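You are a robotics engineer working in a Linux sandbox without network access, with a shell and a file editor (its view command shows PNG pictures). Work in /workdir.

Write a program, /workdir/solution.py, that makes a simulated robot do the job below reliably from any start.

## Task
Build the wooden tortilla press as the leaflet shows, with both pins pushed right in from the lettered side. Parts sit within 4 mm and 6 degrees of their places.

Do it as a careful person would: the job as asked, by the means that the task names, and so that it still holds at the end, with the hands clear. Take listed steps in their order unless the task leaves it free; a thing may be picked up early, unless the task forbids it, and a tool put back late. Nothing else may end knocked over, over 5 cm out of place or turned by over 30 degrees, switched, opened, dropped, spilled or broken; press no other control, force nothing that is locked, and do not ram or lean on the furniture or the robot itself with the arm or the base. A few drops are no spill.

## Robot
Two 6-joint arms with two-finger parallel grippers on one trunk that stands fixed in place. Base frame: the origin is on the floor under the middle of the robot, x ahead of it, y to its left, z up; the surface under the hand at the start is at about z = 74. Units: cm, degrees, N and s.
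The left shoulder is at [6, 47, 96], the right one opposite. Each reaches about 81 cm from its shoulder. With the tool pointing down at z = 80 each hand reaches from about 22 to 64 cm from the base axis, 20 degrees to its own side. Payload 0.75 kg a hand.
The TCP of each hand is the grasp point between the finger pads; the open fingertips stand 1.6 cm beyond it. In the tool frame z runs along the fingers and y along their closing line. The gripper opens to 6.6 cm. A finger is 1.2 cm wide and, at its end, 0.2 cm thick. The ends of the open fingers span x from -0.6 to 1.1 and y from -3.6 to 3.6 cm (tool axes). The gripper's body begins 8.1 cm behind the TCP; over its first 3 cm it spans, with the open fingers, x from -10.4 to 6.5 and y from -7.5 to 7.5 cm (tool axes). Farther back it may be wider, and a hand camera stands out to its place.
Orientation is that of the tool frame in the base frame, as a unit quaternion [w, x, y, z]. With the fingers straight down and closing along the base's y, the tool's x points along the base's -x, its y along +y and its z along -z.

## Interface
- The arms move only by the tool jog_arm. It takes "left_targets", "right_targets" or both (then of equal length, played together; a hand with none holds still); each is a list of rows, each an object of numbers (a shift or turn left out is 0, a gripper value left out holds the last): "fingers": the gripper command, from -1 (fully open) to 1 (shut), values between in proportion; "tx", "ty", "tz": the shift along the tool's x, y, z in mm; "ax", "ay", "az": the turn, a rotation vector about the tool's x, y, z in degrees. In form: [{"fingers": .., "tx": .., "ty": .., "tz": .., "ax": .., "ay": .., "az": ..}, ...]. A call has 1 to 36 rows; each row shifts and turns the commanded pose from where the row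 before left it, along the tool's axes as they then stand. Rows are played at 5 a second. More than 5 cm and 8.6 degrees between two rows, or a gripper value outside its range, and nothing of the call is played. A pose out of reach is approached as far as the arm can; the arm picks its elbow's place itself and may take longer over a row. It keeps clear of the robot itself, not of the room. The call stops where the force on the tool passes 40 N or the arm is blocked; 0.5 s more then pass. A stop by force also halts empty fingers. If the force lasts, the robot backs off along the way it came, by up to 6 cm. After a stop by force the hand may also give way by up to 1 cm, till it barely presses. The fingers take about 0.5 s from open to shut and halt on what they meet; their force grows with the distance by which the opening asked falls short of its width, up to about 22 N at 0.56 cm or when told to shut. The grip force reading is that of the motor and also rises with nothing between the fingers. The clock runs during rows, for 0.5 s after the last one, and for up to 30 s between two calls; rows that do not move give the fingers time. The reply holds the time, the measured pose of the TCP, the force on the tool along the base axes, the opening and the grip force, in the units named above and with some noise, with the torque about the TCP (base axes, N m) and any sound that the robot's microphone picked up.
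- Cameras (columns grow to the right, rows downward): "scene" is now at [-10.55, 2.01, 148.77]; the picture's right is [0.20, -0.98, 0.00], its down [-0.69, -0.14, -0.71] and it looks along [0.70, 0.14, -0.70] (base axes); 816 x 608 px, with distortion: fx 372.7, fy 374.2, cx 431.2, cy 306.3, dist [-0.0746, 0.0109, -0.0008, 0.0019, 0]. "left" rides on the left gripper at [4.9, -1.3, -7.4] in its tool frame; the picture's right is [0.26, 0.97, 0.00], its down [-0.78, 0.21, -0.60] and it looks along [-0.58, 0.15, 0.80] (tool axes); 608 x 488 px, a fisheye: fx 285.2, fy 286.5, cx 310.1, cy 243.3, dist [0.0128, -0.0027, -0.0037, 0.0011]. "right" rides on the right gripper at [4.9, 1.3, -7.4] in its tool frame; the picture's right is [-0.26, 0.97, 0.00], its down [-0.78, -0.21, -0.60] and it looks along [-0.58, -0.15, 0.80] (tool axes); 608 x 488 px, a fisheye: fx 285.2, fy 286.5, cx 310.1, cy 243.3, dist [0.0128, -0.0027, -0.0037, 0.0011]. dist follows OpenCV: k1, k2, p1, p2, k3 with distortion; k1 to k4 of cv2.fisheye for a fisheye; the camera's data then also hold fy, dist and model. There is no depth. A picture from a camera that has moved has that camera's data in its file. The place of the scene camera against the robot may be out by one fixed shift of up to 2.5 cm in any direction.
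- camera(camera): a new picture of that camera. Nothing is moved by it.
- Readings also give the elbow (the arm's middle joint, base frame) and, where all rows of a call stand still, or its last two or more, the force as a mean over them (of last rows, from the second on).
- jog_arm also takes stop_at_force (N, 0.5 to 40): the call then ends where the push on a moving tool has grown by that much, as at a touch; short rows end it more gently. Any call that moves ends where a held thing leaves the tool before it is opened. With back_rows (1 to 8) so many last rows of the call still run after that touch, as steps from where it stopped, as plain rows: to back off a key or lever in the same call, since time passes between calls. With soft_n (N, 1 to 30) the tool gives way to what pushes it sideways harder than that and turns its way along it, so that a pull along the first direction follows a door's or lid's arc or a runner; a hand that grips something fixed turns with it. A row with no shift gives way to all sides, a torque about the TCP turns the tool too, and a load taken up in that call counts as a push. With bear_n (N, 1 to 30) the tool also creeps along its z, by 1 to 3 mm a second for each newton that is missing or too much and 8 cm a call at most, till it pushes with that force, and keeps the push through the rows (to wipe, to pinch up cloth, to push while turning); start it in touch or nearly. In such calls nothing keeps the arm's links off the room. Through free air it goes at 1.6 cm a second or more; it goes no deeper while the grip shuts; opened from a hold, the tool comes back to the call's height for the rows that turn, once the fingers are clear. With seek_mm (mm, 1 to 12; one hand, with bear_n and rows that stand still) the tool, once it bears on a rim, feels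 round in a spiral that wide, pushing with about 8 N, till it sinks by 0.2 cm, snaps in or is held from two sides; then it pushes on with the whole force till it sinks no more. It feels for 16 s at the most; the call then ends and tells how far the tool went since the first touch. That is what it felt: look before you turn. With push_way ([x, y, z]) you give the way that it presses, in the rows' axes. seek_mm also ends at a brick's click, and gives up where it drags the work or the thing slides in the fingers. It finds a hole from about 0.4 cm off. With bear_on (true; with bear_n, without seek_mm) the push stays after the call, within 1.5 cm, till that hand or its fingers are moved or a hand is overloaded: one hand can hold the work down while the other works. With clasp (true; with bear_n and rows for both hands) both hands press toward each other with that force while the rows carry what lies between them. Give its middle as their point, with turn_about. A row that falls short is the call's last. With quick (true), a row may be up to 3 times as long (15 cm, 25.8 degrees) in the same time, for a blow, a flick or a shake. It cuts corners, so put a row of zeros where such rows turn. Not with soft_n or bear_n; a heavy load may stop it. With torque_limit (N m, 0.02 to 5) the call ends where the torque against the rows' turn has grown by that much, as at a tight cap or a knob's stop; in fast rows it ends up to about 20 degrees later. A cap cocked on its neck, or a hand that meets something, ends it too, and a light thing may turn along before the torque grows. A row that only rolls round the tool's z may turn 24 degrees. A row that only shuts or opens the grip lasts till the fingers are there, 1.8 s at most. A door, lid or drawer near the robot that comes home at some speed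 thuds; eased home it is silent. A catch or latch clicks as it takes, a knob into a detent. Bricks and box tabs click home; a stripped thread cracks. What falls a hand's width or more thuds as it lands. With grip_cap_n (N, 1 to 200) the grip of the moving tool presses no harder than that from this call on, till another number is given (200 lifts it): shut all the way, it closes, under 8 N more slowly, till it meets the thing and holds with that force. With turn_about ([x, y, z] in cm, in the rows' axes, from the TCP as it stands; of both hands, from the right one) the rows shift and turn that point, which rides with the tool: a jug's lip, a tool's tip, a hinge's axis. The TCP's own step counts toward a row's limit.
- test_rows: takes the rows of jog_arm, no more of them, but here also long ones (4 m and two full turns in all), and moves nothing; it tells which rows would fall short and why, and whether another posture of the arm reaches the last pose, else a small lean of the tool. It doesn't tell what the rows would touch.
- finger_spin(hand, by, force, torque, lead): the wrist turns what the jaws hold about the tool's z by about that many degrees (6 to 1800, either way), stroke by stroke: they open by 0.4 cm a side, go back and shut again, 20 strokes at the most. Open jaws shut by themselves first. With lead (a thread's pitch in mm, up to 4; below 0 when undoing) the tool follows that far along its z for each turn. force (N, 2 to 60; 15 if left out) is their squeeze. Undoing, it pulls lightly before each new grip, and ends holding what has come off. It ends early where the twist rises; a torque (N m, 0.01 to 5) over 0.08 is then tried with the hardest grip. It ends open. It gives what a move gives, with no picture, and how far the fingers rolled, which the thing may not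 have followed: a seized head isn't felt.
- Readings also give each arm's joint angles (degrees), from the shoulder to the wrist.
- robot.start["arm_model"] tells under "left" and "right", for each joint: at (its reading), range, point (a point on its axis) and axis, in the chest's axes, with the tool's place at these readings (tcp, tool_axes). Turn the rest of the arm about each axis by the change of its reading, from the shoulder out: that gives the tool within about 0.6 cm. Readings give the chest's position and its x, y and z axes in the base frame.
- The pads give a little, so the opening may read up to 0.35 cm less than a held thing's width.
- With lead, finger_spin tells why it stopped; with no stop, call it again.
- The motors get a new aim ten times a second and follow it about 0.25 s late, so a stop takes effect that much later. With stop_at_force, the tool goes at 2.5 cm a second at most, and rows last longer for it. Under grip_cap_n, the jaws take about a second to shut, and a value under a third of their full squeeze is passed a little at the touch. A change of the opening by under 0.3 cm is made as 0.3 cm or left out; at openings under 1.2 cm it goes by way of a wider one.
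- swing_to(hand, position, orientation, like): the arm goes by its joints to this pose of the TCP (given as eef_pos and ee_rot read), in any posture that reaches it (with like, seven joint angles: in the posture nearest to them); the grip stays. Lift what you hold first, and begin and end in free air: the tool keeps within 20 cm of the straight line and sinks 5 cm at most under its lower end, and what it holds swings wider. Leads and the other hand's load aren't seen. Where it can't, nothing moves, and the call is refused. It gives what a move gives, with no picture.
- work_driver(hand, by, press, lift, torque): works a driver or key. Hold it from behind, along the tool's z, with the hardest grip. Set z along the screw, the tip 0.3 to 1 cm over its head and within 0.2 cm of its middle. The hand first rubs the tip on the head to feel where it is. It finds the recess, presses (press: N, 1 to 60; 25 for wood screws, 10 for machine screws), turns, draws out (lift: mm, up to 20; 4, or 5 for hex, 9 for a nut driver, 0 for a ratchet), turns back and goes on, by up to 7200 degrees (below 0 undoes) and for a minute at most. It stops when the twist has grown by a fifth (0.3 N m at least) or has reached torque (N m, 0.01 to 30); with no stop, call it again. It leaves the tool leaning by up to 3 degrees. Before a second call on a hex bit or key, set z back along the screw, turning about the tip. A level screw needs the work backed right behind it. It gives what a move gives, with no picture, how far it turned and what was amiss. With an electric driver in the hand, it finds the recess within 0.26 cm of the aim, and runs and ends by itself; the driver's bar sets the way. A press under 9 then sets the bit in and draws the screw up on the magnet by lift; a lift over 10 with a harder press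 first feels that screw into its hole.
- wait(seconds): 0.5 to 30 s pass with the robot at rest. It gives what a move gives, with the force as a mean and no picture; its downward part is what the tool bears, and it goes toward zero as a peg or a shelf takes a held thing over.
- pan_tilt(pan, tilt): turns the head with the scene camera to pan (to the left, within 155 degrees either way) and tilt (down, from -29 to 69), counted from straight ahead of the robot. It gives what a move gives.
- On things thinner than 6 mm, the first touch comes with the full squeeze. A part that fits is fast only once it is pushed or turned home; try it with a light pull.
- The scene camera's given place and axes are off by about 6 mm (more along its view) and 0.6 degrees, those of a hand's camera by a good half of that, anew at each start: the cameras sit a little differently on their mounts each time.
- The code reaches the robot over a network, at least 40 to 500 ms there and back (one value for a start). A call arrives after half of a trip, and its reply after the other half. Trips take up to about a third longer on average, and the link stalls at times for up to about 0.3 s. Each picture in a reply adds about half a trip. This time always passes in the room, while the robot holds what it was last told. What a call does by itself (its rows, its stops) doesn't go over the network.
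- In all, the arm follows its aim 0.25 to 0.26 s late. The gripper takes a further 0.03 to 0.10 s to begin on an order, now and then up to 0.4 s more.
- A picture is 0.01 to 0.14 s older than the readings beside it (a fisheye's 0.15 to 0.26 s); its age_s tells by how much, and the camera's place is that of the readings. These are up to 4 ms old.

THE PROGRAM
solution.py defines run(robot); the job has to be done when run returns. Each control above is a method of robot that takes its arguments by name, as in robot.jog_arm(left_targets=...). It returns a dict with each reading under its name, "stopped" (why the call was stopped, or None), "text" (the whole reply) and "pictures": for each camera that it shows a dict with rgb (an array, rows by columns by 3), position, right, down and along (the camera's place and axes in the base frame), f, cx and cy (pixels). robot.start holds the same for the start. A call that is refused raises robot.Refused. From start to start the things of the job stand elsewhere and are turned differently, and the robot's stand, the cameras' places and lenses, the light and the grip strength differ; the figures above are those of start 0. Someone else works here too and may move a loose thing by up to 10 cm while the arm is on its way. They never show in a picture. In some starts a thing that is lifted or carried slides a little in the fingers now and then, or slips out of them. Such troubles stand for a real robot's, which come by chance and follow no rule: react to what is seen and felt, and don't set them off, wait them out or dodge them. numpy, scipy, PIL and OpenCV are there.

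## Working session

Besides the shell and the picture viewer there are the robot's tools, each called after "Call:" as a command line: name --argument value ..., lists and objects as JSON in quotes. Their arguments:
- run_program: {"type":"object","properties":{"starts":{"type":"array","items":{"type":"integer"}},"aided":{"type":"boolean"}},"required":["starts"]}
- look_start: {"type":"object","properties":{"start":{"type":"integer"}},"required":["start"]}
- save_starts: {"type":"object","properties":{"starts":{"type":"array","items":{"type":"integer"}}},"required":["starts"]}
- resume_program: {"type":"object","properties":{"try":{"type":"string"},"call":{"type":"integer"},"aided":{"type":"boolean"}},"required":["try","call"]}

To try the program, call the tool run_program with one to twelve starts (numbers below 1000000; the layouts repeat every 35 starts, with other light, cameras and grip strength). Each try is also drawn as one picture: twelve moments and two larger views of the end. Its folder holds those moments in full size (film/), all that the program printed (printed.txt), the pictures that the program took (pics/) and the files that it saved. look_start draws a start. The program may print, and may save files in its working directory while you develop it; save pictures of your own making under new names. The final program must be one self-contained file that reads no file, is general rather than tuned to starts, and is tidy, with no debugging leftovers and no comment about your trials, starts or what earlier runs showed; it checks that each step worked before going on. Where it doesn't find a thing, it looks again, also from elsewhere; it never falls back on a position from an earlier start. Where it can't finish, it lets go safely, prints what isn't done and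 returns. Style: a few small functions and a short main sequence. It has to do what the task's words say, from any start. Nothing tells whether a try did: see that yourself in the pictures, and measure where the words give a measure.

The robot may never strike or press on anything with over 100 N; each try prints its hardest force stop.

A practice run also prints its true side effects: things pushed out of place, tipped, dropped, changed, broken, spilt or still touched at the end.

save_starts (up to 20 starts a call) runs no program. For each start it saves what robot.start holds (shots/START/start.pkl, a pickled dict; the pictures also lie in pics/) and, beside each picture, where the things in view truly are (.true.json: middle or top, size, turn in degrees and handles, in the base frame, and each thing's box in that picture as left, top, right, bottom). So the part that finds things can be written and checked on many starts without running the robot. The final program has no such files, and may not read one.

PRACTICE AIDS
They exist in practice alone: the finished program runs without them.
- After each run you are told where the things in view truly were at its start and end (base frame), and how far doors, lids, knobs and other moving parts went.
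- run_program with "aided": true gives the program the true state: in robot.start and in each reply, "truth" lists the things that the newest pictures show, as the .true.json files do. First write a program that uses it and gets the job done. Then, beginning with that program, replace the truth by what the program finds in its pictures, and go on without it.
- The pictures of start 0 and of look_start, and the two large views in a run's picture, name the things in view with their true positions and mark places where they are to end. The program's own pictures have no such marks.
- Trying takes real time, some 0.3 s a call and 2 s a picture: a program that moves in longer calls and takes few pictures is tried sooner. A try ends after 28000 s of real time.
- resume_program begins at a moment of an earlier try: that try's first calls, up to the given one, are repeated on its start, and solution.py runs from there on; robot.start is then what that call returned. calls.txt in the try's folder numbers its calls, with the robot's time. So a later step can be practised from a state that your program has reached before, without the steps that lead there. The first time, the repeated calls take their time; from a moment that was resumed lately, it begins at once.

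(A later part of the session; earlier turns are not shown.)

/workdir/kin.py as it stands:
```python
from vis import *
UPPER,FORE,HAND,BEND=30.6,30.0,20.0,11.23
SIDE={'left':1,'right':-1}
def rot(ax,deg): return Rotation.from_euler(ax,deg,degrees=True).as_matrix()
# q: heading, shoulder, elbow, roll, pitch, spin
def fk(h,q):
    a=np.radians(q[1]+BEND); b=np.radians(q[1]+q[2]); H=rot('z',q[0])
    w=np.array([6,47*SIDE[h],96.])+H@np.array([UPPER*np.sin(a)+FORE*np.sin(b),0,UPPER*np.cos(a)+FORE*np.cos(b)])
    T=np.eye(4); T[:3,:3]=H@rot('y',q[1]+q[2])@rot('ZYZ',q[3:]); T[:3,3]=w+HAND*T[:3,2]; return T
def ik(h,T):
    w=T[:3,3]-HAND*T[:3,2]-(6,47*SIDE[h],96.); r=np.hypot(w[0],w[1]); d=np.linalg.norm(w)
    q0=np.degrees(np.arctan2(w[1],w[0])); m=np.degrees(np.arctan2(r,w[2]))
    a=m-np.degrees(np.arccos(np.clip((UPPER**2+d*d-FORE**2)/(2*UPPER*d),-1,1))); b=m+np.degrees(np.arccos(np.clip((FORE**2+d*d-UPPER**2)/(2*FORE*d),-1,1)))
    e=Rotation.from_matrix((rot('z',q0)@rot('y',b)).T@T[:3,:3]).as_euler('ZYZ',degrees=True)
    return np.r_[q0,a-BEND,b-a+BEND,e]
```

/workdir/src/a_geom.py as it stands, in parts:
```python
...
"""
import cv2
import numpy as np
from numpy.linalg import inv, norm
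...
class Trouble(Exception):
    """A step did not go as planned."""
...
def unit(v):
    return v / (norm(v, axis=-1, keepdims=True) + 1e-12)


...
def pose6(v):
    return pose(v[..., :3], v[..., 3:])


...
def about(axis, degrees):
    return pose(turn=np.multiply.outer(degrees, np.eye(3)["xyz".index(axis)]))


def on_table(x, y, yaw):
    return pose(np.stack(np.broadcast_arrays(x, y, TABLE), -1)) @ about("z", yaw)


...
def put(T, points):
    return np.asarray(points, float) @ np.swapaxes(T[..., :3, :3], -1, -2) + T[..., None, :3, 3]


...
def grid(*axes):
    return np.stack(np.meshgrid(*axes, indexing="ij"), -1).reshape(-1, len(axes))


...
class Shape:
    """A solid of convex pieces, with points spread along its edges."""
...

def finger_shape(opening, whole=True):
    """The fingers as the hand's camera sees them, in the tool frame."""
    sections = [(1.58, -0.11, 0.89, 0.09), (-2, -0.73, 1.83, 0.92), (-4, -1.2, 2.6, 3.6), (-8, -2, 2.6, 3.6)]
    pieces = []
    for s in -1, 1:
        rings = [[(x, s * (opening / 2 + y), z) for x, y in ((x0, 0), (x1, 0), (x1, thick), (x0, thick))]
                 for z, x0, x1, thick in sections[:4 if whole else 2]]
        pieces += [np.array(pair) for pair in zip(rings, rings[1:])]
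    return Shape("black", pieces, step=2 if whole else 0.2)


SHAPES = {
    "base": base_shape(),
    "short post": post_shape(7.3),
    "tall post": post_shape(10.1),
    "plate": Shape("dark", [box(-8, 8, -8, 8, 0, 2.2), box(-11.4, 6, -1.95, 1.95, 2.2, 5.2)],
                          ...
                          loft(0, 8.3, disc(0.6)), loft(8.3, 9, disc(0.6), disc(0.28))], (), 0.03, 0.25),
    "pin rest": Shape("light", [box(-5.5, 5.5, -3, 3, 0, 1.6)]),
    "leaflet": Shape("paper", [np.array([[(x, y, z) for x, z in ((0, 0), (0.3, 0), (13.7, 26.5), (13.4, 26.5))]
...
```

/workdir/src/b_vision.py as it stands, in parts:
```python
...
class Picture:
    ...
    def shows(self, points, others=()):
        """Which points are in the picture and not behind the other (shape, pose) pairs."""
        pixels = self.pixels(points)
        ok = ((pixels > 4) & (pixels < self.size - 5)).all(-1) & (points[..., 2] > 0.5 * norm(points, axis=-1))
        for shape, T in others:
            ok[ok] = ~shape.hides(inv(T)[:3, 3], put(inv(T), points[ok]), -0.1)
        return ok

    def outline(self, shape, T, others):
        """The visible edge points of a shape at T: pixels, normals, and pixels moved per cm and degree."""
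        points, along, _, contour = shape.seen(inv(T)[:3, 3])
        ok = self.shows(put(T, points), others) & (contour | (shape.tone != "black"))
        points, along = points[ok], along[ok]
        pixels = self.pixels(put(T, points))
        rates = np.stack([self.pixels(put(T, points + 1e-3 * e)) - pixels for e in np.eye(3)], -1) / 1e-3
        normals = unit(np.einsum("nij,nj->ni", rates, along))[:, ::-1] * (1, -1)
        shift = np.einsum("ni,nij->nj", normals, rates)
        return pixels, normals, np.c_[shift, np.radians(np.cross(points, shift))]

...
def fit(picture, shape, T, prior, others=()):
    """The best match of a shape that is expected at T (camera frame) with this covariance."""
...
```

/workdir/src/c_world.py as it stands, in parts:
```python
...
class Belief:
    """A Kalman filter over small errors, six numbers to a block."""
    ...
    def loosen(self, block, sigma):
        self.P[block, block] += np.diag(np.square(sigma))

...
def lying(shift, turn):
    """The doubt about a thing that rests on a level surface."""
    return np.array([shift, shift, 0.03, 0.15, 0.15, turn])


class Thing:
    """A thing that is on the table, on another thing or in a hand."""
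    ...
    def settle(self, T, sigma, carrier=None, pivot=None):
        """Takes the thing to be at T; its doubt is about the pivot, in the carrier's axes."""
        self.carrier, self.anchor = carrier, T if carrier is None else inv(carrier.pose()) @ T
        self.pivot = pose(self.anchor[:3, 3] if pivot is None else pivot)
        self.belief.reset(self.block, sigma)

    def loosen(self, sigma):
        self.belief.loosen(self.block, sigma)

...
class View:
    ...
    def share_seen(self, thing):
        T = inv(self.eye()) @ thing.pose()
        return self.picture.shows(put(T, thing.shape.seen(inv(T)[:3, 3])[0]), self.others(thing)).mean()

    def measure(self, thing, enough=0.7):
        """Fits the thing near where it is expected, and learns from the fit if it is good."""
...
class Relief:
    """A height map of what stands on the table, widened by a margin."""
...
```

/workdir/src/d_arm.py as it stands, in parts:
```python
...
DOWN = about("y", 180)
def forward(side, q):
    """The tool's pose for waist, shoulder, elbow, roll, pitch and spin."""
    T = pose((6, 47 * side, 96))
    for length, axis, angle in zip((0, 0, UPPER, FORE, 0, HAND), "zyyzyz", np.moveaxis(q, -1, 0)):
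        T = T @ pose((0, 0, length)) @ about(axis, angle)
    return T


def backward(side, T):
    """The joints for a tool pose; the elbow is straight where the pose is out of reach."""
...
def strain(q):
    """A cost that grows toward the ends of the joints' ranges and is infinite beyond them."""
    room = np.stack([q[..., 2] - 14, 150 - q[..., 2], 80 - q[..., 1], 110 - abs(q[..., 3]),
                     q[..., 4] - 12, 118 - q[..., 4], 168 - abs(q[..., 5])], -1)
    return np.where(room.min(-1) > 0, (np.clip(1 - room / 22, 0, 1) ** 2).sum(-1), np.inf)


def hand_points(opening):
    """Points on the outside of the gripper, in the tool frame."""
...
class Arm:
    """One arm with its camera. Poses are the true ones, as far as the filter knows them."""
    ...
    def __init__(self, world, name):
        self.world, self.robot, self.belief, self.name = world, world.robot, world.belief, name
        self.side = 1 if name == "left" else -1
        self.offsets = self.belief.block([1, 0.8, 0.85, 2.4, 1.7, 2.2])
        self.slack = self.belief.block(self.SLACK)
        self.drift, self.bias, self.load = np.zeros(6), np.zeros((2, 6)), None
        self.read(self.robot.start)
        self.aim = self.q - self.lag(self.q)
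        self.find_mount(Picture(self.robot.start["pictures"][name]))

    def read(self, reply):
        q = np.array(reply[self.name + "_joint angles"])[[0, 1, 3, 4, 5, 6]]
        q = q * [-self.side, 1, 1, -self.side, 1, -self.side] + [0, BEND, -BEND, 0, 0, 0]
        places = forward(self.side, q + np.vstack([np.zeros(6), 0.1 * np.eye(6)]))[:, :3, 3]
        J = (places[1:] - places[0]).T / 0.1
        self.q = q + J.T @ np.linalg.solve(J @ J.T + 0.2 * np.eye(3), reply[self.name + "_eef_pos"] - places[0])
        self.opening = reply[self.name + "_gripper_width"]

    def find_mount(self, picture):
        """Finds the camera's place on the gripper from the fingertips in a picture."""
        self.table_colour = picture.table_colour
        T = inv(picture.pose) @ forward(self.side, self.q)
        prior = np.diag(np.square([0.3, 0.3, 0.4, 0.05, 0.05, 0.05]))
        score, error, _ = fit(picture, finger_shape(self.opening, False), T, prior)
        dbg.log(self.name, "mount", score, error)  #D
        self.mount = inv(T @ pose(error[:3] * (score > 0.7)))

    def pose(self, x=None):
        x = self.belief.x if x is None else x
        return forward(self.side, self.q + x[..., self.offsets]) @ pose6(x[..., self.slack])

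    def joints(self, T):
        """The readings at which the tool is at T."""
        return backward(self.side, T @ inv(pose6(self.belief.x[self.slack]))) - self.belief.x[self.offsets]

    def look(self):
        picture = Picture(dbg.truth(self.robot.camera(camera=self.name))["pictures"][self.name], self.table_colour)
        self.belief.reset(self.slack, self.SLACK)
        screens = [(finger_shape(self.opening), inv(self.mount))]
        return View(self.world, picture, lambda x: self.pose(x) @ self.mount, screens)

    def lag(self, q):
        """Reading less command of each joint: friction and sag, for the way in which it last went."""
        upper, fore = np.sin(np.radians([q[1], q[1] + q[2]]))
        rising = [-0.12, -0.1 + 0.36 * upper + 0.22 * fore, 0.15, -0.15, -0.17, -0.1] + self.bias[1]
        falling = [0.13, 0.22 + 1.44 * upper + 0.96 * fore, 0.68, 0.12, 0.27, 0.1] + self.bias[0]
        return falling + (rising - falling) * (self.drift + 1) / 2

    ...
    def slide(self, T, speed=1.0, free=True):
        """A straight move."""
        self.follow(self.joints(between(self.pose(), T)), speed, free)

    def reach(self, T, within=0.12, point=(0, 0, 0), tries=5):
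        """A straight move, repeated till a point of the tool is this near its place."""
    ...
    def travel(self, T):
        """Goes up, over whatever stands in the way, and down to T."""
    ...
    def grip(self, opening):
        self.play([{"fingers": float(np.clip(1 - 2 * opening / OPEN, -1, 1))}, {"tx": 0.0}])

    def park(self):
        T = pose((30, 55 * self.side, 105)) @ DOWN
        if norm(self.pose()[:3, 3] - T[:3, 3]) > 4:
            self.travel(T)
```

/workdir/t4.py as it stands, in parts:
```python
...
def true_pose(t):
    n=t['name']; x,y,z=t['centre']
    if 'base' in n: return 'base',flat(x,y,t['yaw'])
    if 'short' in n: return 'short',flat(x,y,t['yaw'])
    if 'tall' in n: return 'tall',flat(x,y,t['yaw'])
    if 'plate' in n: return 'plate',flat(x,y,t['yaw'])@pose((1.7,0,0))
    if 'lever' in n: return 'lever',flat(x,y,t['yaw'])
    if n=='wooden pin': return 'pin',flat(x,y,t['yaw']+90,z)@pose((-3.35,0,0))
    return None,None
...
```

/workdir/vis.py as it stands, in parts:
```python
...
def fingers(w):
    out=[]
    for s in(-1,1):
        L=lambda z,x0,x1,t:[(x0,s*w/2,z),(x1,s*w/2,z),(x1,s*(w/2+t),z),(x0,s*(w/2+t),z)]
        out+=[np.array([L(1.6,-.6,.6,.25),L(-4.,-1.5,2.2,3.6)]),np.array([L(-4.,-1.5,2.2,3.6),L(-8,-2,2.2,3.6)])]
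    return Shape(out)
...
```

```bash
cd /workdir/src; python3 - <<'E'
s=open('d_arm.py').read()
s=s.replace('''        T = pose((30, 55 * self.side, 105)) @ DOWN
        if norm(self.pose()[:3, 3] - T[:3, 3]) > 4:
            self.travel(T)
''','''        """Goes out of the way; a swing there also makes the commanded pose known."""
        T = pose((30, 55 * self.side, 105)) @ DOWN
        if norm(self.pose()[:3, 3] - T[:3, 3]) > 4:
            self.travel(T)
        if self.unsure:
            aim = forward(self.side, self.aim)
            turn = np.roll(Rotation.from_matrix(aim[:3, :3]).as_quat(), 1)
            self.read(self.robot.swing_to(hand=self.name, position=aim[:3, 3].tolist(), orientation=turn.tolist()))
            self.bias[:], self.unsure = 0, False
''')
s=s.replace("self.aim = self.q - self.lag(self.q)\n        self.find","self.aim, self.unsure = self.q - self.lag(self.q), True\n        self.find")
s=s.replace("                self.aim = self.q - self.lag(self.q)\n","                self.aim, self.unsure = self.q - self.lag(self.q), True\n")
open('d_arm.py','w').write(s)
E
cat > e_survey.py <<'E'


# ---------------------------------------------------------------- the table as a whole

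class World:
    def __init__(self, robot):
        self.robot, self.belief = robot, Belief()
        self.arms = [Arm(self, "left"), Arm(self, "right")]
        self.things = [Thing(self.belief, kind) for kind in (
            "base", "leaflet", "pin rest", "plate", "lever", *["tall post", "short post", "pin"] * 2)]
        self.base = self.things[0]

    def known(self):
        return [t for t in self.things if t.anchor is not None]

    def loose(self, kind):
        return [t for t in self.known() if t.kind == kind and t.carrier is None]

    def relief(self, margin, *without):
        return Relief([t for t in self.known() if t not in without], margin)

    def survey(self):
        for arm in self.arms:
            arm.park()
        dbg.seed(self, self.robot.camera(camera="scene"), lying)
E
cat > f_plan.py <<'E'


# ---------------------------------------------------------------- choosing a hand and a grasp

def grasps(centre, yaws):
    """Tool poses on a thing that put the pads at the centre: every yaw with every lean."""
    yaw, lean = grid(yaws, np.arange(-50, 51, 5)).T
    return pose(centre) @ about("z", yaw) @ about("y", lean) @ DOWN @ pose((-0.4, 0, 0))


GRASPS = {
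    "short post": grasps((0, 0, 6.2), [0, 90, 180, 270]),
    "tall post": grasps((0, 0, 9.0), [0, 90, 180, 270]),
    "plate": grasps((-0.7, 0, 4.3), [0, 180]),
    "lever": grasps((1.9, 0, 2.0), [0, 180]),
    "pin": grasps((-1.25, 0, 0.4), [0, 180]),
}


def width_in(grasp, thing):
    """How wide a thing is between the fingers."""
    if thing.kind.endswith("post"):
        return 2.2 if abs(grasp[1, 1]) > 0.7 else 3.2
    return 2.2 if thing.kind == "pin" else 3.9


class Seat:
    """A place in the press: the part's poses in the base's frame, and the way out of it."""

    def __init__(self, name, kind, at, turns, out):
        self.name, self.kind, self.out, self.part = name, kind, np.array(out, float), None
        self.poses = pose(at) @ turns

    def short_of(self, distance):
        return pose(unit(self.out) * distance)


def seats():
    posts = [Seat(f"{kind} {n}", kind, (9.8 * end, y, 1.2), about("z", [0, 180]), (5.0 * end, 0, 0.15))
             for kind, end in (("short post", -1), ("tall post", 1)) for n, y in ((1, 3.15), (2, -3.15))]
    pins = [Seat(f"pin {n}", "pin", (x, -4.25, z), about("z", 90) @ about("x", np.arange(-50, 51, 10)), (0, -10, 0))
            for n, x, z in ((1, -9.8, 6.5), (2, 9.8, 9.3))]
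    plate = Seat("plate", "plate", (0, 0, 2.8), about("z", [0]), (0, 0, 9.5))
    lever = Seat("lever", "lever", (-1.55, 0, 8.0), about("z", [0]), (0, 0, 4.3))
    return posts + [plate, pins[0], lever, pins[1]]


def effort(arm, poses, opening, reliefs):
    """The cost of putting the tool at these poses; infinite where it can't be done."""
    cost = strain(arm.joints(poses)) + 3 * (1 + poses[..., 2, 2]) ** 2 + 0.5 * (1 + poses[..., 2, 2])
    ok = np.isfinite(cost)
    tight, wide = (relief.gap(poses[ok], hand_points(opening)) for relief in reliefs)
    cost[ok] += np.where(tight < 0.1, np.inf, 0.5 * (wide < 0.1))
    return cost


def poor_view(seat, tools):
    """A cost for tool poses (base's frame) from which the camera doesn't look along the way in."""
    toward = np.array([1.0, 0, 0]) if seat.out[2] > 1 else unit(seat.out)
    toward = -toward if seat.kind == "lever" else toward
    side = np.cross(tools[..., :3, 1], (0, 0, -1))
    return 1.0 * (1 - unit(side) @ toward)


def choose(world, seat):
    """The cheapest arm, part, grasp and goal for a seat."""
    best = (np.inf,)
    for thing in world.loose(seat.kind):
        reliefs = [world.relief(margin, thing) for margin in (0.4, 1.5)]
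        G = GRASPS[thing.kind]
        for arm in world.arms:
            pick = sum(effort(arm, thing.pose() @ G @ pose((0, 0, z)), 5, reliefs) for z in (0, -4))
            tools = seat.poses[:, None] @ G
            place = sum(effort(arm, world.base.pose() @ shift @ tools, 4, reliefs) for shift in (np.eye(4), pose(seat.out)))
            cost = pick + place + poor_view(seat, tools)
            goal, grasp = np.unravel_index(cost.argmin(), cost.shape)
            if cost.min() < best[0]:
                best = cost.min(), arm, thing, G[grasp], seat.poses[goal]
    dbg.log("choose", seat.name, best[0], *([best[1].name, best[2].pose()[:3, 3], six(best[3] @ DOWN), six(best[4])] if best[1:] else []))  #D
    return best[1:]
E
cat > g_job.py <<'E'


# ---------------------------------------------------------------- handling

def see(view, thing, enough=0.7):
    """Measures a thing, searching wider if it isn't where it is expected."""
    for shift, turn in (0.1, 0.4), (1, 4):
        thing.loosen(lying(shift, turn))
        if view.measure(thing, enough):
            return
    raise Trouble(f"the {thing.kind} is not where it was")


def see_held(view, arm):
    for doubt in (0.05, 0.02, 0.05, 0.2, 0.6, 0.2), (0.5, 0.1, 0.5, 2, 8, 2):
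        arm.load.loosen(doubt)
        if view.measure(arm.load):
            return
    raise Trouble(f"the {arm.load.kind} is not in the hand")


def get_bearings(world):
    """Each hand looks at the base from two sides, which tells its arm's errors."""
    for arm in world.arms:
        for yaw, back in (-50, 13), (-120, 9):
            turn = about("z", yaw * arm.side)
            arm.travel(pose(world.base.pose()[:3, 3] + (-3, 5 * arm.side, 21)) @ turn @ pose((-back + 5, 0, 0)) @ about("y", -15) @ DOWN)
            view = arm.look()
            see(view, world.base)
            for thing in world.known():
                if thing.kind not in ("base", "leaflet") and view.share_seen(thing) > 0.8:
                    view.measure(thing)
        arm.park()


def pick(arm, thing, grasp):
    width = width_in(grasp, thing)
    arm.grip(OPEN)
    arm.travel(thing.pose() @ grasp @ pose((0, 0, -5.5)))
    see(arm.look(), thing)
    arm.slide(thing.pose() @ grasp @ pose((0, 0, -3)))
    see(arm.look(), thing)
    arm.grip(width + 2)
    arm.reach(thing.pose() @ grasp, 0.15)
    arm.grip(0)
    dbg.log("gripped", arm.opening, width)  #D
    if not width - 0.5 < arm.opening < width + 0.3:
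        raise Trouble(f"the fingers missed the {thing.kind}")
    thing.settle(arm.pose() @ inv(grasp), (0.2, 0.1, 0.2, 1, 2, 1), arm, (0, 0, 0))
    arm.load = thing


def carry_to(arm, T):
    """The tool pose that puts the held thing at T."""
    return T @ inv(arm.load.pose()) @ arm.pose()


def check_both(arm):
    view = arm.look()
    see_held(view, arm)
    see(view, arm.world.base, 0.6)
    return view


def let_go(arm, carrier):
    thing, arm.load = arm.load, None
    thing.settle(thing.pose(), (0.15, 0.15, 0.1, 1.5, 1.5, 1.5), carrier)
    arm.grip(min(arm.opening + 1.5, OPEN))
    arm.slide(arm.pose() @ pose((0, 0, -4)), 1.5)


def insert(arm, seat, goal):
    base, thing = arm.world.base, arm.load

    def at(distance, lift=0.0):
        return carry_to(arm, base.pose() @ pose(unit(seat.out) * distance + (0, 0, lift)) @ goal)

    def report(tag):
        check_both(arm)
        dbg.log("  ", tag, six(inv(base.pose()) @ thing.pose() @ inv(goal) @ pose(goal[:3, 3])) - np.r_[goal[:3, 3], 0, 0, 0])

    arm.travel(at(norm(seat.out) + 0.5))
    report("out")
    point = (inv(arm.pose()) @ thing.pose())[:3, 3]
    stations = {"short post": (4.2, 2.8, -0.1), "tall post": (4.2, 2.8, -0.1), "plate": (9, 6.3, 3, -0.1),
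                "lever": (3.8, 2, -0.1), "pin": (9.4, 7.5, 5, 2.5, -0.1)}[seat.kind]
    lift = 0.1 if seat.kind.endswith("post") else 0
    arm.reach(at(stations[0], lift), 0.07, point)
    report("before")
    arm.reach(at(stations[0], lift), 0.07, point)
    for distance in stations[1:]:
        arm.slide(at(distance, lift), 0.5, False)
        report(distance)
    let_go(arm, base)
    view = arm.look()
    see(view, base, 0.6)
    view.measure(thing)
    dbg.log("   end", six(inv(base.pose()) @ thing.pose() @ inv(goal) @ pose(goal[:3, 3])) - np.r_[goal[:3, 3], 0, 0, 0])


def run(robot):
    dbg.start(robot)  #D
    world = World(robot)
    world.survey()
    get_bearings(world)
    for seat in seats():
        choice = choose(world, seat)
        if not choice:
            continue
        arm, thing, grasp, goal = choice
        for other in world.arms:
            if other is not arm:
                other.park()
        try:
            pick(arm, thing, grasp)
            arm.slide(pose((0, 0, 3)) @ arm.pose(), 1.5)
            see_held(arm.look(), arm)
            insert(arm, seat, goal)
        except Trouble as trouble:
            print("trouble:", trouble)
            break
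    dbg.finish(world)  #D
E
cd ..; cat > dbg.py <<'E'
import numpy as np,cv2,pickle,os,sys,time
np.set_printoptions(precision=2,suppress=True,linewidth=200)
S=None; N=[0]; T0=time.time(); TRUTH=[]; NOW=[0.]; SAVE=True; REC=[]
def log(*a):
    with open('log.txt','a') as f: print('%6.1f'%NOW[0],*[('%.2f'%x if isinstance(x,(float,np.floating)) else x) for x in a],file=f)
def start(robot):
    global S
    S=type('S',(),sys._getframe(1).f_globals); os.makedirs('d',exist_ok=True)
def truth(r):
    global TRUTH
    TRUTH=r.get('truth') or []; return r
def true_pose(t):
    n=t['name']; x,y,z=t['centre']; T=S.on_table(x,y,t['yaw'])
    for k in('base','short','tall','plate','lever','leaflet','pin rest'):
        if k in n:
            T[2,3]=z-t['size'][2]/2
            if k=='plate': T=T@S.pose((1.7,0,0))
            if k=='leaflet': T=T@S.about('z',90)@S.pose((-9.65,0,0))
            return k+' post'*(k in('short','tall')),T
    if n=='wooden pin': T=T@S.about('z',90)@S.pose((-3.35,0,0)); T[2,3]=z; return 'pin',T
    return None,None
def seed(world,r,lying):
    for t in r['truth']:
        k,T=true_pose(t); free=[x for x in world.things if x.kind==k and x.anchor is None]
        if free: free[0].settle(T,lying(0.5,2))
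def flush():
    if REC:
        v=REC.pop(); im=v.im
        if im.shape[1]==2*608: im=np.ascontiguousarray(im[::-1,::-1])
        for i,t in enumerate(v.notes): cv2.putText(im,t,(5,25+25*i),0,0.8,(0,255,255),2)
        cv2.imwrite('d/%03d.jpg'%v.n,im,[1,88])
def view(v):
    flush(); v.n=N[0]; N[0]+=1; v.notes=['%d t=%.0f'%(v.n,NOW[0])]; REC.append(v)
    v.im=cv2.resize((255*(v.picture.data['rgb'][...,::-1]/255.)**0.7).astype(np.uint8),None,fx=2,fy=2,interpolation=cv2.INTER_CUBIC)
def dots(v,shape,T,others,col):
    for p in (v.picture.outline(shape,T,others)[0]+.5)*2-.5: cv2.circle(v.im,(int(p[0]*8),int(p[1]*8)),9,col,-1,cv2.LINE_AA,3)
def fitted(v,thing,T,error,cov,score,enough):
    o=v.others(thing); dots(v,thing.shape,T@S.pose6(error),o,(0,255,0) if score>=enough else (0,0,255))
    if score<enough: dots(v,thing.shape,T,o,(255,128,0))
    v.notes.append('%s %.2f'%(thing.kind,score))
    log('      pic',v.n,thing.kind,score,'n',len(v.picture.outline(thing.shape,T,o)[0]),'e',error,'sd',np.sqrt(np.diag(cov)))
    if SAVE: pickle.dump(dict(data=v.picture.data,table=v.picture.table_colour,kind=thing.kind,T=T,error=error,score=score,prior=sys._getframe(1).f_locals.get('prior'),
        others=[(next((k for k,s in S.SHAPES.items() if s is sh),None) or sh.corners[0][1]*-2,U) for sh,U in o]),open('d/%03d_%d.pkl'%(v.n,len(v.notes)-1),'wb')) if score<0.8 else None
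    flush(); REC.append(v)
def moved(arm,r):
    NOW[0]=r['time']
    if r['stopped']: log('STOPPED',r['stopped'],r[arm.name+'_contact_force'])
    s=[l for l in r['text'].split('\n') if any(w in l for w in('sound','thud','click','heard','microphone'))]
    if s: log('SOUND',s)
    arm.force=np.array(r[arm.name+'_contact_force'])
def finish(world):
    flush()
    for a in world.arms: log(a.name,'offsets',world.belief.x[a.offsets],np.sqrt(np.diag(world.belief.P))[a.offsets],'bias',a.bias.ravel())
    log('real s',time.time()-T0)
E
cat > build.py <<'E'
import glob,re,sys
s=''.join(open(f).read() for f in sorted(glob.glob('/workdir/src/[a-z]_*.py')))
if 'final' in sys.argv:
    s=''.join(l for l in s.splitlines(True) if not l.rstrip().endswith('#D'))
    s=re.sub(r'dbg\.truth\((.*?\))\)',r'\1',s)
    assert 'dbg' not in s
else:
    s=s.replace('import cv2\n','import sys; sys.path.insert(0,"/workdir"); import dbg\nimport cv2\n',1)
open('/workdir/solution.py','w').write(s); print(len(s.splitlines()),'lines')
E
python3 build.py; cat > t16.py <<'E'
import solution as S, dbg, lib0, numpy as np, os, time, pickle, kin
os.makedirs('tmp/d',exist_ok=True)
class Fake:
    def __init__(s,n):
        s.start=lib0.start(n); s.n=n; s.T={h:S.forward(k,np.array(s.start[h+'_joint angles'])[[0,1,3,4,5,6]]*[-k,1,1,-k,1,-k]+[0,S.BEND,-S.BEND,0,0,0]) for h,k in(('left',1),('right',-1))}; s.rows=0; s.tr=lib0.truth(n)
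    def reply(s):
        r=dict(stopped=None,time=s.rows/5,text='')
        for h,k in(('left',1),('right',-1)):
            q=(S.backward(k,s.T[h])-[0,S.BEND,-S.BEND,0,0,0])*[-k,1,1,-k,1,-k]
            r.update({h+'_joint angles':np.insert(q,2,0),h+'_eef_pos':s.T[h][:3,3],h+'_gripper_width':6.6,h+'_contact_force':[0,0,0]})
        return r
    def jog_arm(s,**k):
        (n,rows),=k.items(); h=n[:-8]
        for r in rows:
            v=np.array([r.get(a,0) for a in('tx','ty','tz','ax','ay','az')])/(10,10,10,1,1,1); assert np.linalg.norm(v[:3])<5 and np.linalg.norm(v[3:])<8.6
            s.T[h]=s.T[h]@S.pose6(v); s.rows+=1
        return s.reply()
    def swing_to(s,hand,position,orientation): return s.reply()
    def camera(s,camera): return dict(truth=s.tr)
if __name__=='__main__':
  dbg.S=S
  for n in(1,5,9,12,16,29):
    f=Fake(n); os.chdir('tmp'); open('log.txt','w'); t=time.time(); w=S.World(f); w.survey(); print(n,time.time()-t,f.rows,w.arms[0].pose()[:3,3])
    for seat in S.seats():
        c=S.choose(w,seat)
        if c: c[1].settle(w.base.pose()@c[3],np.zeros(6),w.base)
    print(time.time()-t); print(open('log.txt').read()); os.chdir('..')
E
python3 t16.py
```

```text
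839 lines
1 0.19614219665527344 33 [ 30.03  55.06 105.42]
0.4296224117279053
   0.0 left mount 0.74 [ 0.34 -0.25 -0.54 -0.03  0.01  0.01]
   0.0 right mount 0.73 [-0.02 -0.07  0.18  0.06 -0.   -0.05]
   6.6 choose short post 1 0.67 left [44.5  13.1  73.95] [ -0.36   0.     6.37  38.96  -0.   175.73] [ -9.8    3.15   1.2    0.     0.   180.  ]
   6.6 choose short post 2 0.56 left [37.5  31.   73.95] [  0.39   0.     6.27   0.   -10.     0.  ] [-9.8  -3.15  1.2   0.    0.    0.  ]
   6.6 choose tall post 1 0.00 right [29.7  -0.7  73.95] [ -0.4   0.    9.    0.   -0.  180. ] [9.8  3.15 1.2  0.   0.   0.  ]
   6.6 choose tall post 2 0.00 right [ 34.   -38.5   73.95] [ -0.4   0.    9.    0.   -0.  180. ] [ 9.8  -3.15  1.2   0.    0.    0.  ]
   6.6 choose plate 2.79 left [59.16 19.72 74.  ] [ -1.03   0.     4.07 -54.13   0.   171.67] [0.  0.  2.8 0.  0.  0. ]
   6.6 choose pin 1 inf
   6.6 choose lever inf
   6.6 choose pin 2 1.02 right [ 42.25 -28.68  76.2 ] [-0.85  0.    0.4   0.   -0.    0.  ] [ 9.8  -4.25  9.3  -7.85 -7.85 89.75]

5 0.194840669631958 38 [ 30.05  54.99 105.42]
0.42171692848205566
   6.6 left mount 0.79 [ 0.18 -0.22  0.08 -0.06  0.02  0.06]
   6.6 right mount 0.66 [-0.19  0.01 -0.24  0.06 -0.02 -0.04]
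   7.6 choose short post 1 0.00 left [30.9  32.9  73.95] [ -0.4   0.    6.2   0.   -0.  180. ] [ -9.8    3.15   1.2    0.     0.   180.  ]
   7.6 choose short post 2 0.50 left [34.9  18.5  73.95] [ 0.4  0.   6.2  0.  -0.   0. ] [-9.8  -3.15  1.2   0.    0.    0.  ]
   7.6 choose tall post 1 0.01 right [ 31.5  -20.9   73.95] [ -0.4    0.     9.03   7.85  -0.   179.83] [9.8  3.15 1.2  0.   0.   0.  ]
   7.6 choose tall post 2 0.00 right [ 50.3  -32.8   73.95] [ -0.4   0.    9.    0.   -0.  180. ] [ 9.8  -3.15  1.2   0.    0.    0.  ]
   7.6 choose plate 0.57 left [53.4  31.78 74.  ] [ -1.08   0.     4.16 -31.26   0.   177.27] [0.  0.  2.8 0.  0.  0. ]
   7.6 choose pin 1 inf
   7.6 choose lever inf
   7.6 choose pin 2 inf

9 0.1804206371307373 38 [ 30.    55.1  105.36]
0.3650507926940918
   7.6 left mount 0.71 [ 0.35 -0.37 -0.17 -0.04  0.01  0.04]
   7.6 right mount 0.66 [ 0.21 -0.22 -0.12  0.08  0.01 -0.1 ]
   7.6 choose short post 1 0.00 left [52.4  25.1  73.95] [ -0.4   0.    6.2   0.   -0.  180. ] [ -9.8    3.15   1.2    0.     0.   180.  ]
   7.6 choose short post 2 0.00 left [33.4  39.1  73.95] [ 0.4  0.   6.2  0.  -0.   0. ] [-9.8  -3.15  1.2   0.    0.    0.  ]
   7.6 choose tall post 1 0.69 right [33.8   2.4  73.95] [  0.36   0.     9.17   0.   -25.     0.  ] [  9.8    3.15   1.2    0.     0.   180.  ]
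   7.6 choose tall post 2 0.57 right [ 41.6  -26.9   73.95] [ -0.39   0.     9.07  15.69  -0.   179.32] [ 9.8  -3.15  1.2   0.    0.    0.  ]
   7.6 choose plate 0.08 left [57.78 46.04 74.  ] [ -1.09   0.     4.2  -23.49   0.   178.46] [0.  0.  2.8 0.  0.  0. ]
   7.6 choose pin 1 inf
   7.6 choose lever inf
   7.6 choose pin 2 1.04 right [ 30.8  -10.48  76.2 ] [ -0.86   0.     0.47   0.   -10.     0.  ] [ 9.8  -4.25  9.3   0.    0.   90.  ]

12 0.18042397499084473 35 [ 29.98  55.06 105.5 ]
0.41466712951660156
   7.6 left mount 0.68 [ 0.39  0.06 -0.32 -0.06  0.01  0.05]
   7.6 right mount 0.65 [-0.21 -0.4   0.4   0.08 -0.01 -0.08]
   7.0 choose short post 1 0.00 left [35.9  40.8  73.95] [ 0.4  0.   6.2  0.  -0.   0. ] [-9.8   3.15  1.2   0.    0.    0.  ]
   7.0 choose short post 2 1.26 left [61.2  11.3  73.95] [ -0.35   0.     6.4   46.59  -0.   173.87] [ -9.8   -3.15   1.2    0.     0.   180.  ]
   7.0 choose tall post 1 0.04 right [ 34.5  -10.    73.95] [  0.39   0.     9.07   0.   -10.     0.  ] [  9.8    3.15   1.2    0.     0.   180.  ]
   7.0 choose tall post 2 0.51 right [ 52.8  -33.4   73.95] [ -0.4    0.     9.03   7.85  -0.   179.83] [ 9.8  -3.15  1.2   0.    0.    0.  ]
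   7.0 choose plate inf
   7.0 choose pin 1 inf
   7.0 choose lever inf
   7.0 choose pin 2 inf

16 0.1900026798248291 36 [ 30.02  54.96 105.42]
0.42727112770080566
   7.0 left mount 0.73 [-0.32 -0.31  0.04 -0.05 -0.02  0.05]
   7.0 right mount 0.65 [-0.27 -0.11  0.47  0.06 -0.   -0.05]
   7.2 choose short post 1 0.00 left [39.8  38.2  73.95] [ -0.4   0.    6.2   0.   -0.  180. ] [ -9.8    3.15   1.2    0.     0.   180.  ]
   7.2 choose short post 2 0.00 left [47.6  20.1  73.95] [ 0.4  0.   6.2  0.  -0.   0. ] [-9.8  -3.15  1.2   0.    0.    0.  ]
   7.2 choose tall post 1 0.00 right [ 48.6  -12.1   73.95] [ -0.4   0.    9.    0.   -0.  180. ] [9.8  3.15 1.2  0.   0.   0.  ]
   7.2 choose tall post 2 inf
   7.2 choose plate 0.09 left [55.16 45.82 74.  ] [ -1.09   0.     4.2  -23.49   0.   178.46] [0.  0.  2.8 0.  0.  0. ]
   7.2 choose pin 1 inf
   7.2 choose lever inf
   7.2 choose pin 2 0.60 right [ 43.11 -24.76  76.2 ] [-0.85  0.    0.4   0.   -0.    0.  ] [ 9.8  -4.25  9.3  15.69 15.69 89.  ]

29 0.18667149543762207 41 [ 30.02  54.96 105.65]
0.3996875286102295
   7.2 left mount 0.69 [ 0.12 -0.13 -0.62 -0.06 -0.    0.05]
   7.2 right mount 0.72 [ 0.15  0.02  0.26  0.05  0.01 -0.05]
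   8.2 choose short post 1 2.15 left [30.4  27.4  73.95] [ -0.    -0.33   5.97  27.41  27.41 -86.94] [-9.8   3.15  1.2   0.    0.    0.  ]
   8.2 choose short post 2 1.07 left [38.1  12.4  73.95] [  0.36   0.     6.37   0.   -25.     0.  ] [-9.8  -3.15  1.2   0.    0.    0.  ]
   8.2 choose tall post 1 0.00 right [ 34.7  -35.4   73.95] [ 0.4  0.   9.   0.  -0.   0. ] [  9.8    3.15   1.2    0.     0.   180.  ]
   8.2 choose tall post 2 0.50 right [32.   -5.3  73.95] [ 0.4  0.   9.   0.  -0.   0. ] [  9.8   -3.15   1.2    0.     0.   180.  ]
   8.2 choose plate inf
   8.2 choose pin 1 inf
   8.2 choose lever 0.70 right [ 70.9 -34.1  74. ] [ 2.25  0.    1.8   0.   30.    0.  ] [-1.55  0.    8.    0.    0.    0.  ]
   8.2 choose pin 2 inf
```

```bash
cd /workdir; python3 - <<'E'
s=open('src/a_geom.py').read()
s=s.replace('''    return Shape("black", pieces, step=2 if whole else 0.2)
''','''    return Shape("black", pieces, step=2 if whole else 0.2)
''')
s=s.replace('''def finger_shape(opening, whole=True):
    """The fingers as the hand's camera sees them, in the tool frame."""
    sections = [(1.58, -0.11, 0.89, 0.09), (-2, -0.73, 1.83, 0.92), (-4, -1.2, 2.6, 3.6), (-8, -2, 2.6, 3.6)]
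''','''def finger_shape(opening, sections):
    """Both fingers in the tool frame, from sections (z, x from, x to, thickness)."""
''').replace("in sections[:4 if whole else 2]]","in sections]").replace("step=2 if whole else 0.2)","step=0.25)")
s=s.replace('''SHAPES = {''','''FINGER = [(1.58, -0.11, 0.89, 0.09), (-2, -0.73, 1.83, 0.92), (-4, -1.2, 2.6, 3.6), (-8, -2, 2.6, 3.6)]
SHAPES = {''')
open('src/a_geom.py','w').write(s)
s=open('src/d_arm.py').read()
s=s.replace("fit(picture, finger_shape(self.opening, False), T, prior)","fit(picture, finger_shape(self.opening, FINGER[:2]), T, prior)").replace("finger_shape(self.opening), inv","finger_shape(self.opening, FINGER), inv")
open('src/d_arm.py','w').write(s)
s=open('src/b_vision.py').read()
s=s.replace('''        ok = self.shows(put(T, points), others) & (contour | (shape.tone != "black"))
''','''        ok = self.shows(put(T, points), others)
        if shape.tone == "black":
            ok &= contour & (points[:, 2] > FINGER[1][0] + 0.05)
''')
open('src/b_vision.py','w').write(s)
s=open('src/f_plan.py').read()
s=s.replace("(-1.25, 0, 0.4)","(-1.25, 0, 0.7)")
s=s.replace("            goal, grasp = np.unr","            dbg.log('      opt', arm.name, thing.pose()[:3, 3], pick.min(), place.min(), cost.min())  #D\n            goal, grasp = np.unr")
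open('src/f_plan.py','w').write(s)
E
python3 build.py; python3 t16.py | grep -A22 -E "mount|choose plate" | grep -v -E "post|^--" | head -90
```

```text
842 lines
   0.0 left mount 0.94 [ 0.34 -0.25 -0.54 -0.03  0.01  0.02]
   0.0 right mount 0.92 [-0.01 -0.07  0.15  0.05 -0.   -0.04]
   6.6       opt left [44.5  13.1  73.95] 0.00 0.21 0.67
   6.6       opt right [44.5  13.1  73.95] 1.58 1.32 5.20
   6.6       opt left [37.5  31.   73.95] 0.00 0.21 0.67
   6.6       opt right [37.5  31.   73.95] inf 1.32 inf
   6.6       opt left [37.5  31.   73.95] 0.00 0.02 0.56
   6.6       opt right [37.5  31.   73.95] inf 1.05 inf
   6.6       opt left [29.7  -0.7  73.95] 0.00 inf inf
   6.6       opt right [29.7  -0.7  73.95] 0.00 0.00 0.00
   6.6       opt left [ 34.   -38.5   73.95] inf inf inf
   6.6       opt right [ 34.   -38.5   73.95] 0.00 0.00 0.00
   6.6       opt left [ 34.   -38.5   73.95] inf inf inf
   6.6       opt right [ 34.   -38.5   73.95] 0.00 0.00 0.00
   6.6       opt left [59.16 19.72 74.  ] 0.63 1.21 2.79
   6.6       opt right [59.16 19.72 74.  ] inf 0.01 inf
   6.6 choose plate 2.79 left [59.16 19.72 74.  ] [ -1.03   0.     4.07 -54.13   0.   171.67] [0.  0.  2.8 0.  0.  0. ]
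   6.6       opt left [ 42.25 -28.68  76.2 ] inf 0.52 inf
   6.6       opt right [ 42.25 -28.68  76.2 ] 0.50 inf inf
   6.6       opt left [ 41.95 -35.08  76.2 ] inf 0.52 inf
   6.6       opt right [ 41.95 -35.08  76.2 ] 0.50 inf inf
   6.6 choose pin 1 inf
   6.6       opt left [ 62.5 -24.1  74. ] inf 1.70 inf
   6.6       opt right [ 62.5 -24.1  74. ] inf 0.50 inf
   6.6 choose lever inf
   6.6       opt left [ 42.25 -28.68  76.2 ] inf inf inf
   6.6       opt right [ 42.25 -28.68  76.2 ] 0.50 0.52 1.02
   6.6       opt left [ 41.95 -35.08  76.2 ] inf inf inf
   6.6       opt right [ 41.95 -35.08  76.2 ] 0.50 0.52 1.03
   6.6 choose pin 2 1.02 right [ 42.25 -28.68  76.2 ] [-0.85  0.    0.73  0.   -5.    0.  ] [ 9.8  -4.25  9.3  -7.85 -7.85 89.75]

5 0.12019968032836914 38 [ 30.05  54.99 105.42]
0.2880866527557373
   6.6 left mount 0.92 [ 0.19 -0.21  0.06 -0.05  0.01  0.06]
   6.6 right mount 0.91 [-0.19  0.01 -0.23  0.05 -0.02 -0.03]
   7.6       opt left [30.9  32.9  73.95] 0.00 0.00 0.00
   7.6       opt right [30.9  32.9  73.95] inf inf inf
   7.6       opt left [34.9  18.5  73.95] 0.00 0.00 0.00
   7.6       opt right [34.9  18.5  73.95] 1.77 inf inf
   7.6       opt left [34.9  18.5  73.95] 0.00 0.00 0.50
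   7.6       opt right [34.9  18.5  73.95] 1.77 3.23 5.01
   7.6       opt left [ 31.5  -20.9   73.95] 1.62 inf inf
   7.6       opt right [ 31.5  -20.9   73.95] 0.00 0.00 0.01
   7.6       opt left [ 50.3  -32.8   73.95] inf inf inf
   7.6       opt right [ 50.3  -32.8   73.95] 0.00 0.00 0.01
   7.6       opt left [ 50.3  -32.8   73.95] inf 2.19 inf
   7.6       opt right [ 50.3  -32.8   73.95] 0.00 0.00 0.00
   7.6       opt left [53.4  31.78 74.  ] 0.00 0.05 0.57
   7.6       opt right [53.4  31.78 74.  ] inf 0.28 inf
   7.6 choose plate 0.57 left [53.4  31.78 74.  ] [ -1.08   0.     4.16 -31.26   0.   177.27] [0.  0.  2.8 0.  0.  0. ]
   7.6       opt left [ 46.67 -17.61  76.2 ] inf 0.52 inf
   7.6       opt right [ 46.67 -17.61  76.2 ] inf inf inf
   7.6       opt left [ 47.37 -24.01  76.2 ] inf 0.52 inf
   7.6       opt right [ 47.37 -24.01  76.2 ] 0.50 inf inf
   7.6 choose pin 1 inf
   7.6       opt left [62.9 -6.5 74. ] inf 0.55 inf
   7.6       opt right [62.9 -6.5 74. ] inf 0.60 inf
   7.6 choose lever inf
   7.6       opt left [ 46.67 -17.61  76.2 ] inf inf inf
   7.6       opt right [ 46.67 -17.61  76.2 ] inf inf inf
   7.6       opt left [ 47.37 -24.01  76.2 ] inf inf inf
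   7.6       opt right [ 47.37 -24.01  76.2 ] 0.50 inf inf
   7.6 choose pin 2 inf

9 0.11849164962768555 38 [ 30.    55.1  105.36]
0.2820751667022705
   7.6 left mount 0.92 [ 0.35 -0.37 -0.17 -0.04  0.01  0.04]
   7.6 right mount 0.81 [ 0.24 -0.19 -0.2   0.06  0.01 -0.07]
   7.6       opt left [52.4  25.1  73.95] 0.00 0.00 0.00
   7.6       opt right [52.4  25.1  73.95] inf inf inf
   7.6       opt left [33.4  39.1  73.95] 0.00 inf inf
   7.6       opt right [33.4  39.1  73.95] inf inf inf
   7.6       opt left [33.4  39.1  73.95] 0.00 0.00 0.00
   7.6       opt right [33.4  39.1  73.95] inf inf inf
   7.6       opt left [33.8   2.4  73.95] 0.00 1.57 4.77
   7.6       opt right [33.8   2.4  73.95] 0.01 0.24 0.69
   7.6       opt left [ 41.6  -26.9   73.95] inf 1.57 inf
   7.6       opt right [ 41.6  -26.9   73.95] 0.00 0.24 0.74
   7.6       opt left [ 41.6  -26.9   73.95] inf 0.89 inf
   7.6       opt right [ 41.6  -26.9   73.95] 0.00 0.05 0.57
   7.6       opt left [57.78 46.04 74.  ] 0.00 0.01 0.08
   7.6       opt right [57.78 46.04 74.  ] inf inf inf
   7.6 choose plate 0.08 left [57.78 46.04 74.  ] [ -1.09   0.     4.2  -23.49   0.   178.46] [0.  0.  2.8 0.  0.  0. ]
   7.6       opt left [ 30.8  -10.48  76.2 ] inf 0.50 inf
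   7.6       opt right [ 30.8  -10.48  76.2 ] 0.50 inf inf
   7.6       opt left [ 32.7  -16.68  76.2 ] inf 0.50 inf
   7.6       opt right [ 32.7  -16.68  76.2 ] 0.50 inf inf
   7.6 choose pin 1 inf
   7.6       opt left [ 61.  -13.5  74. ] inf 0.50 inf
   7.6       opt right [ 61.  -13.5  74. ] inf 1.65 inf
```

```bash
cd /workdir; python3 - <<'E'
s=open('src/f_plan.py').read()
s=s.replace("(-1.25, 0, 0.7)","(-1.4, 0, 0.7)").replace("(0.4, 1.5)","(0.25, 1.5)")
s=s.replace("shift @ tools, 4, reliefs)","shift @ tools, width + 0.8, reliefs)").replace("G @ pose((0, 0, z)), 5, reliefs)","G @ pose((0, 0, z)), width + 1.6, reliefs)")
s=s.replace("        G = GRASPS[thing.kind]\n","        G = GRASPS[thing.kind]\n        width = width_in(G[0], thing)\n")
open('src/f_plan.py','w').write(s)
s=open('src/g_job.py').read()
s=s.replace("arm.opening + 1.5","arm.opening + 1.2")
open('src/g_job.py','w').write(s)
E
python3 build.py; sed -i 's/for n in(1,5,9,12,16,29)/for n in(1,5,9,12,16,29,14,32,19,3)/' t16.py; python3 t16.py | grep -E "choose|^[0-9]+ " | cut -c1-130 | grep -v "post.*[0-9]\.[0-9][0-9] [lr]"
```

```text
843 lines
1 0.13247299194335938 33 [ 30.03  55.06 105.42]
   6.6 choose plate 2.79 left [59.16 19.72 74.  ] [ -1.03   0.     4.07 -54.13   0.   171.67] [0.  0.  2.8 0.  0.  0. ]
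   6.6 choose pin 1 1.22 right [ 42.25 -28.68  76.2 ] [ -1.01   0.     0.77   0.   -10.     0.  ] [-9.8  -4.25  6.5   7.85  7.85 8
   6.6 choose lever inf
   6.6 choose pin 2 1.00 right [ 41.95 -35.08  76.2 ] [-1.   0.   0.7  0.  -0.   0. ] [ 9.8  -4.25  9.3   0.    0.   90.  ]
5 0.13495779037475586 38 [ 30.05  54.99 105.42]
   7.6 choose plate 0.57 left [53.4  31.78 74.  ] [ -1.08   0.     4.16 -31.26   0.   177.27] [0.  0.  2.8 0.  0.  0. ]
   7.6 choose pin 1 1.41 right [ 47.37 -24.01  76.2 ] [-1.    0.    0.73  0.   -5.    0.  ] [-9.8  -4.25  6.5  23.51 23.51 87.75]
   7.6 choose lever inf
   7.6 choose pin 2 inf
9 0.1281757354736328 38 [ 30.    55.1  105.36]
   7.6 choose plate 0.08 left [57.78 46.04 74.  ] [ -1.09   0.     4.2  -23.49   0.   178.46] [0.  0.  2.8 0.  0.  0. ]
   7.6 choose pin 1 inf
   7.6 choose lever inf
   7.6 choose pin 2 1.02 right [ 30.8  -10.48  76.2 ] [-1.   0.   0.7  0.  -0.   0. ] [ 9.8  -4.25  9.3   7.85  7.85 89.75]
12 0.12920165061950684 35 [ 29.98  55.06 105.5 ]
   7.0 choose plate inf
   7.0 choose pin 1 3.66 right [ 41.35 -13.8   76.2 ] [-1.    0.    0.67  0.    5.    0.  ] [-9.8  -4.25  6.5  39.04 39.04 83.72]
   7.0 choose lever inf
   7.0 choose pin 2 1.01 right [ 41.45 -20.2   76.2 ] [-1.    0.    0.73  0.   -5.    0.  ] [ 9.8  -4.25  9.3   0.    0.   90.  ]
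16 0.13010573387145996 36 [ 30.02  54.96 105.42]
   7.2 choose tall post 2 inf
   7.2 choose plate 0.09 left [55.16 45.82 74.  ] [ -1.09   0.     4.2  -23.49   0.   178.46] [0.  0.  2.8 0.  0.  0. ]
   7.2 choose pin 1 inf
   7.2 choose lever inf
   7.2 choose pin 2 0.52 right [ 45.11 -18.76  76.2 ] [-1.   0.   0.7  0.  -0.   0. ] [ 9.8  -4.25  9.3   7.85  7.85 89.75]
29 0.13303112983703613 41 [ 30.02  54.96 105.65]
   8.2 choose plate inf
   8.2 choose pin 1 1.17 right [ 42.57 -30.55  76.2 ] [-1.    0.    0.73  0.   -5.    0.  ] [-9.8  -4.25  6.5  15.69 15.69 89.  ]
   8.2 choose lever 0.70 right [ 70.9 -34.1  74. ] [ 2.25  0.    1.8   0.   30.    0.  ] [-1.55  0.    8.    0.    0.    0.  ]
   8.2 choose pin 2 1.00 right [ 43.27 -36.95  76.2 ] [-1.   0.   0.7  0.  -0.   0. ] [ 9.8  -4.25  9.3   0.    0.   90.  ]
14 0.13482022285461426 36 [ 30.02  55.07 105.17]
   7.2 choose plate 0.00 left [48.74 55.45 74.  ] [ -1.1   0.    4.3   0.   -0.  180. ] [0.  0.  2.8 0.  0.  0. ]
   7.2 choose pin 1 inf
   7.2 choose lever 2.35 left [57.   9.4 74. ] [  2.23   0.     2.23   0.   -35.     0.  ] [-1.55  0.    8.    0.    0.    0.  ]
   7.2 choose pin 2 1.44 right [ 45.71 -13.04  76.2 ] [-1.01  0.    0.63  0.   10.    0.  ] [ 9.8  -4.25  9.3  23.51 23.51 87.75]
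32 0.13010501861572266 37 [ 30.03  54.98 105.47]
   7.4 choose plate 0.74 left [49.35 28.81 74.  ] [ -1.08   0.     4.16 -31.26   0.   177.27] [0.  0.  2.8 0.  0.  0. ]
   7.4 choose pin 1 2.30 right [ 32.75 -21.72  76.2 ] [ -1.01   0.     0.77   0.   -10.     0.  ] [-9.8  -4.25  6.5  23.51 23.51 8
   7.4 choose lever inf
   7.4 choose pin 2 1.00 right [ 33.05 -28.12  76.2 ] [-1.   0.   0.7  0.  -0.   0. ] [ 9.8  -4.25  9.3   0.    0.   90.  ]
19 0.1305534839630127 36 [ 30.01  55.03 105.42]
   7.2 choose plate 2.77 left [45.71 41.   74.  ] [ -1.01   0.     4.04 -61.56   0.   169.14] [0.  0.  2.8 0.  0.  0. ]
   7.2 choose pin 1 1.46 right [ 45.12 -23.41  76.2 ] [-1.    0.    0.73  0.   -5.    0.  ] [-9.8  -4.25  6.5  23.51 23.51 87.75]
   7.2 choose lever inf
   7.2 choose pin 2 1.01 right [ 47.72 -29.31  76.2 ] [-1.    0.    0.73  0.   -5.    0.  ] [ 9.8  -4.25  9.3   0.    0.   90.  ]
3 0.13566374778747559 38 [ 30.04  54.96 105.46]
   7.6 choose plate inf
   7.6 choose pin 1 1.23 right [ 53.34 -42.16  76.2 ] [ -1.01   0.     0.77   0.   -10.     0.  ] [-9.8  -4.25  6.5  15.69 15.69 8
   7.6 choose lever inf
   7.6 choose pin 2 1.01 right [ 50.74 -36.36  76.2 ] [-1.    0.    0.73  0.   -5.    0.  ] [ 9.8  -4.25  9.3   0.    0.   90.  ]
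```

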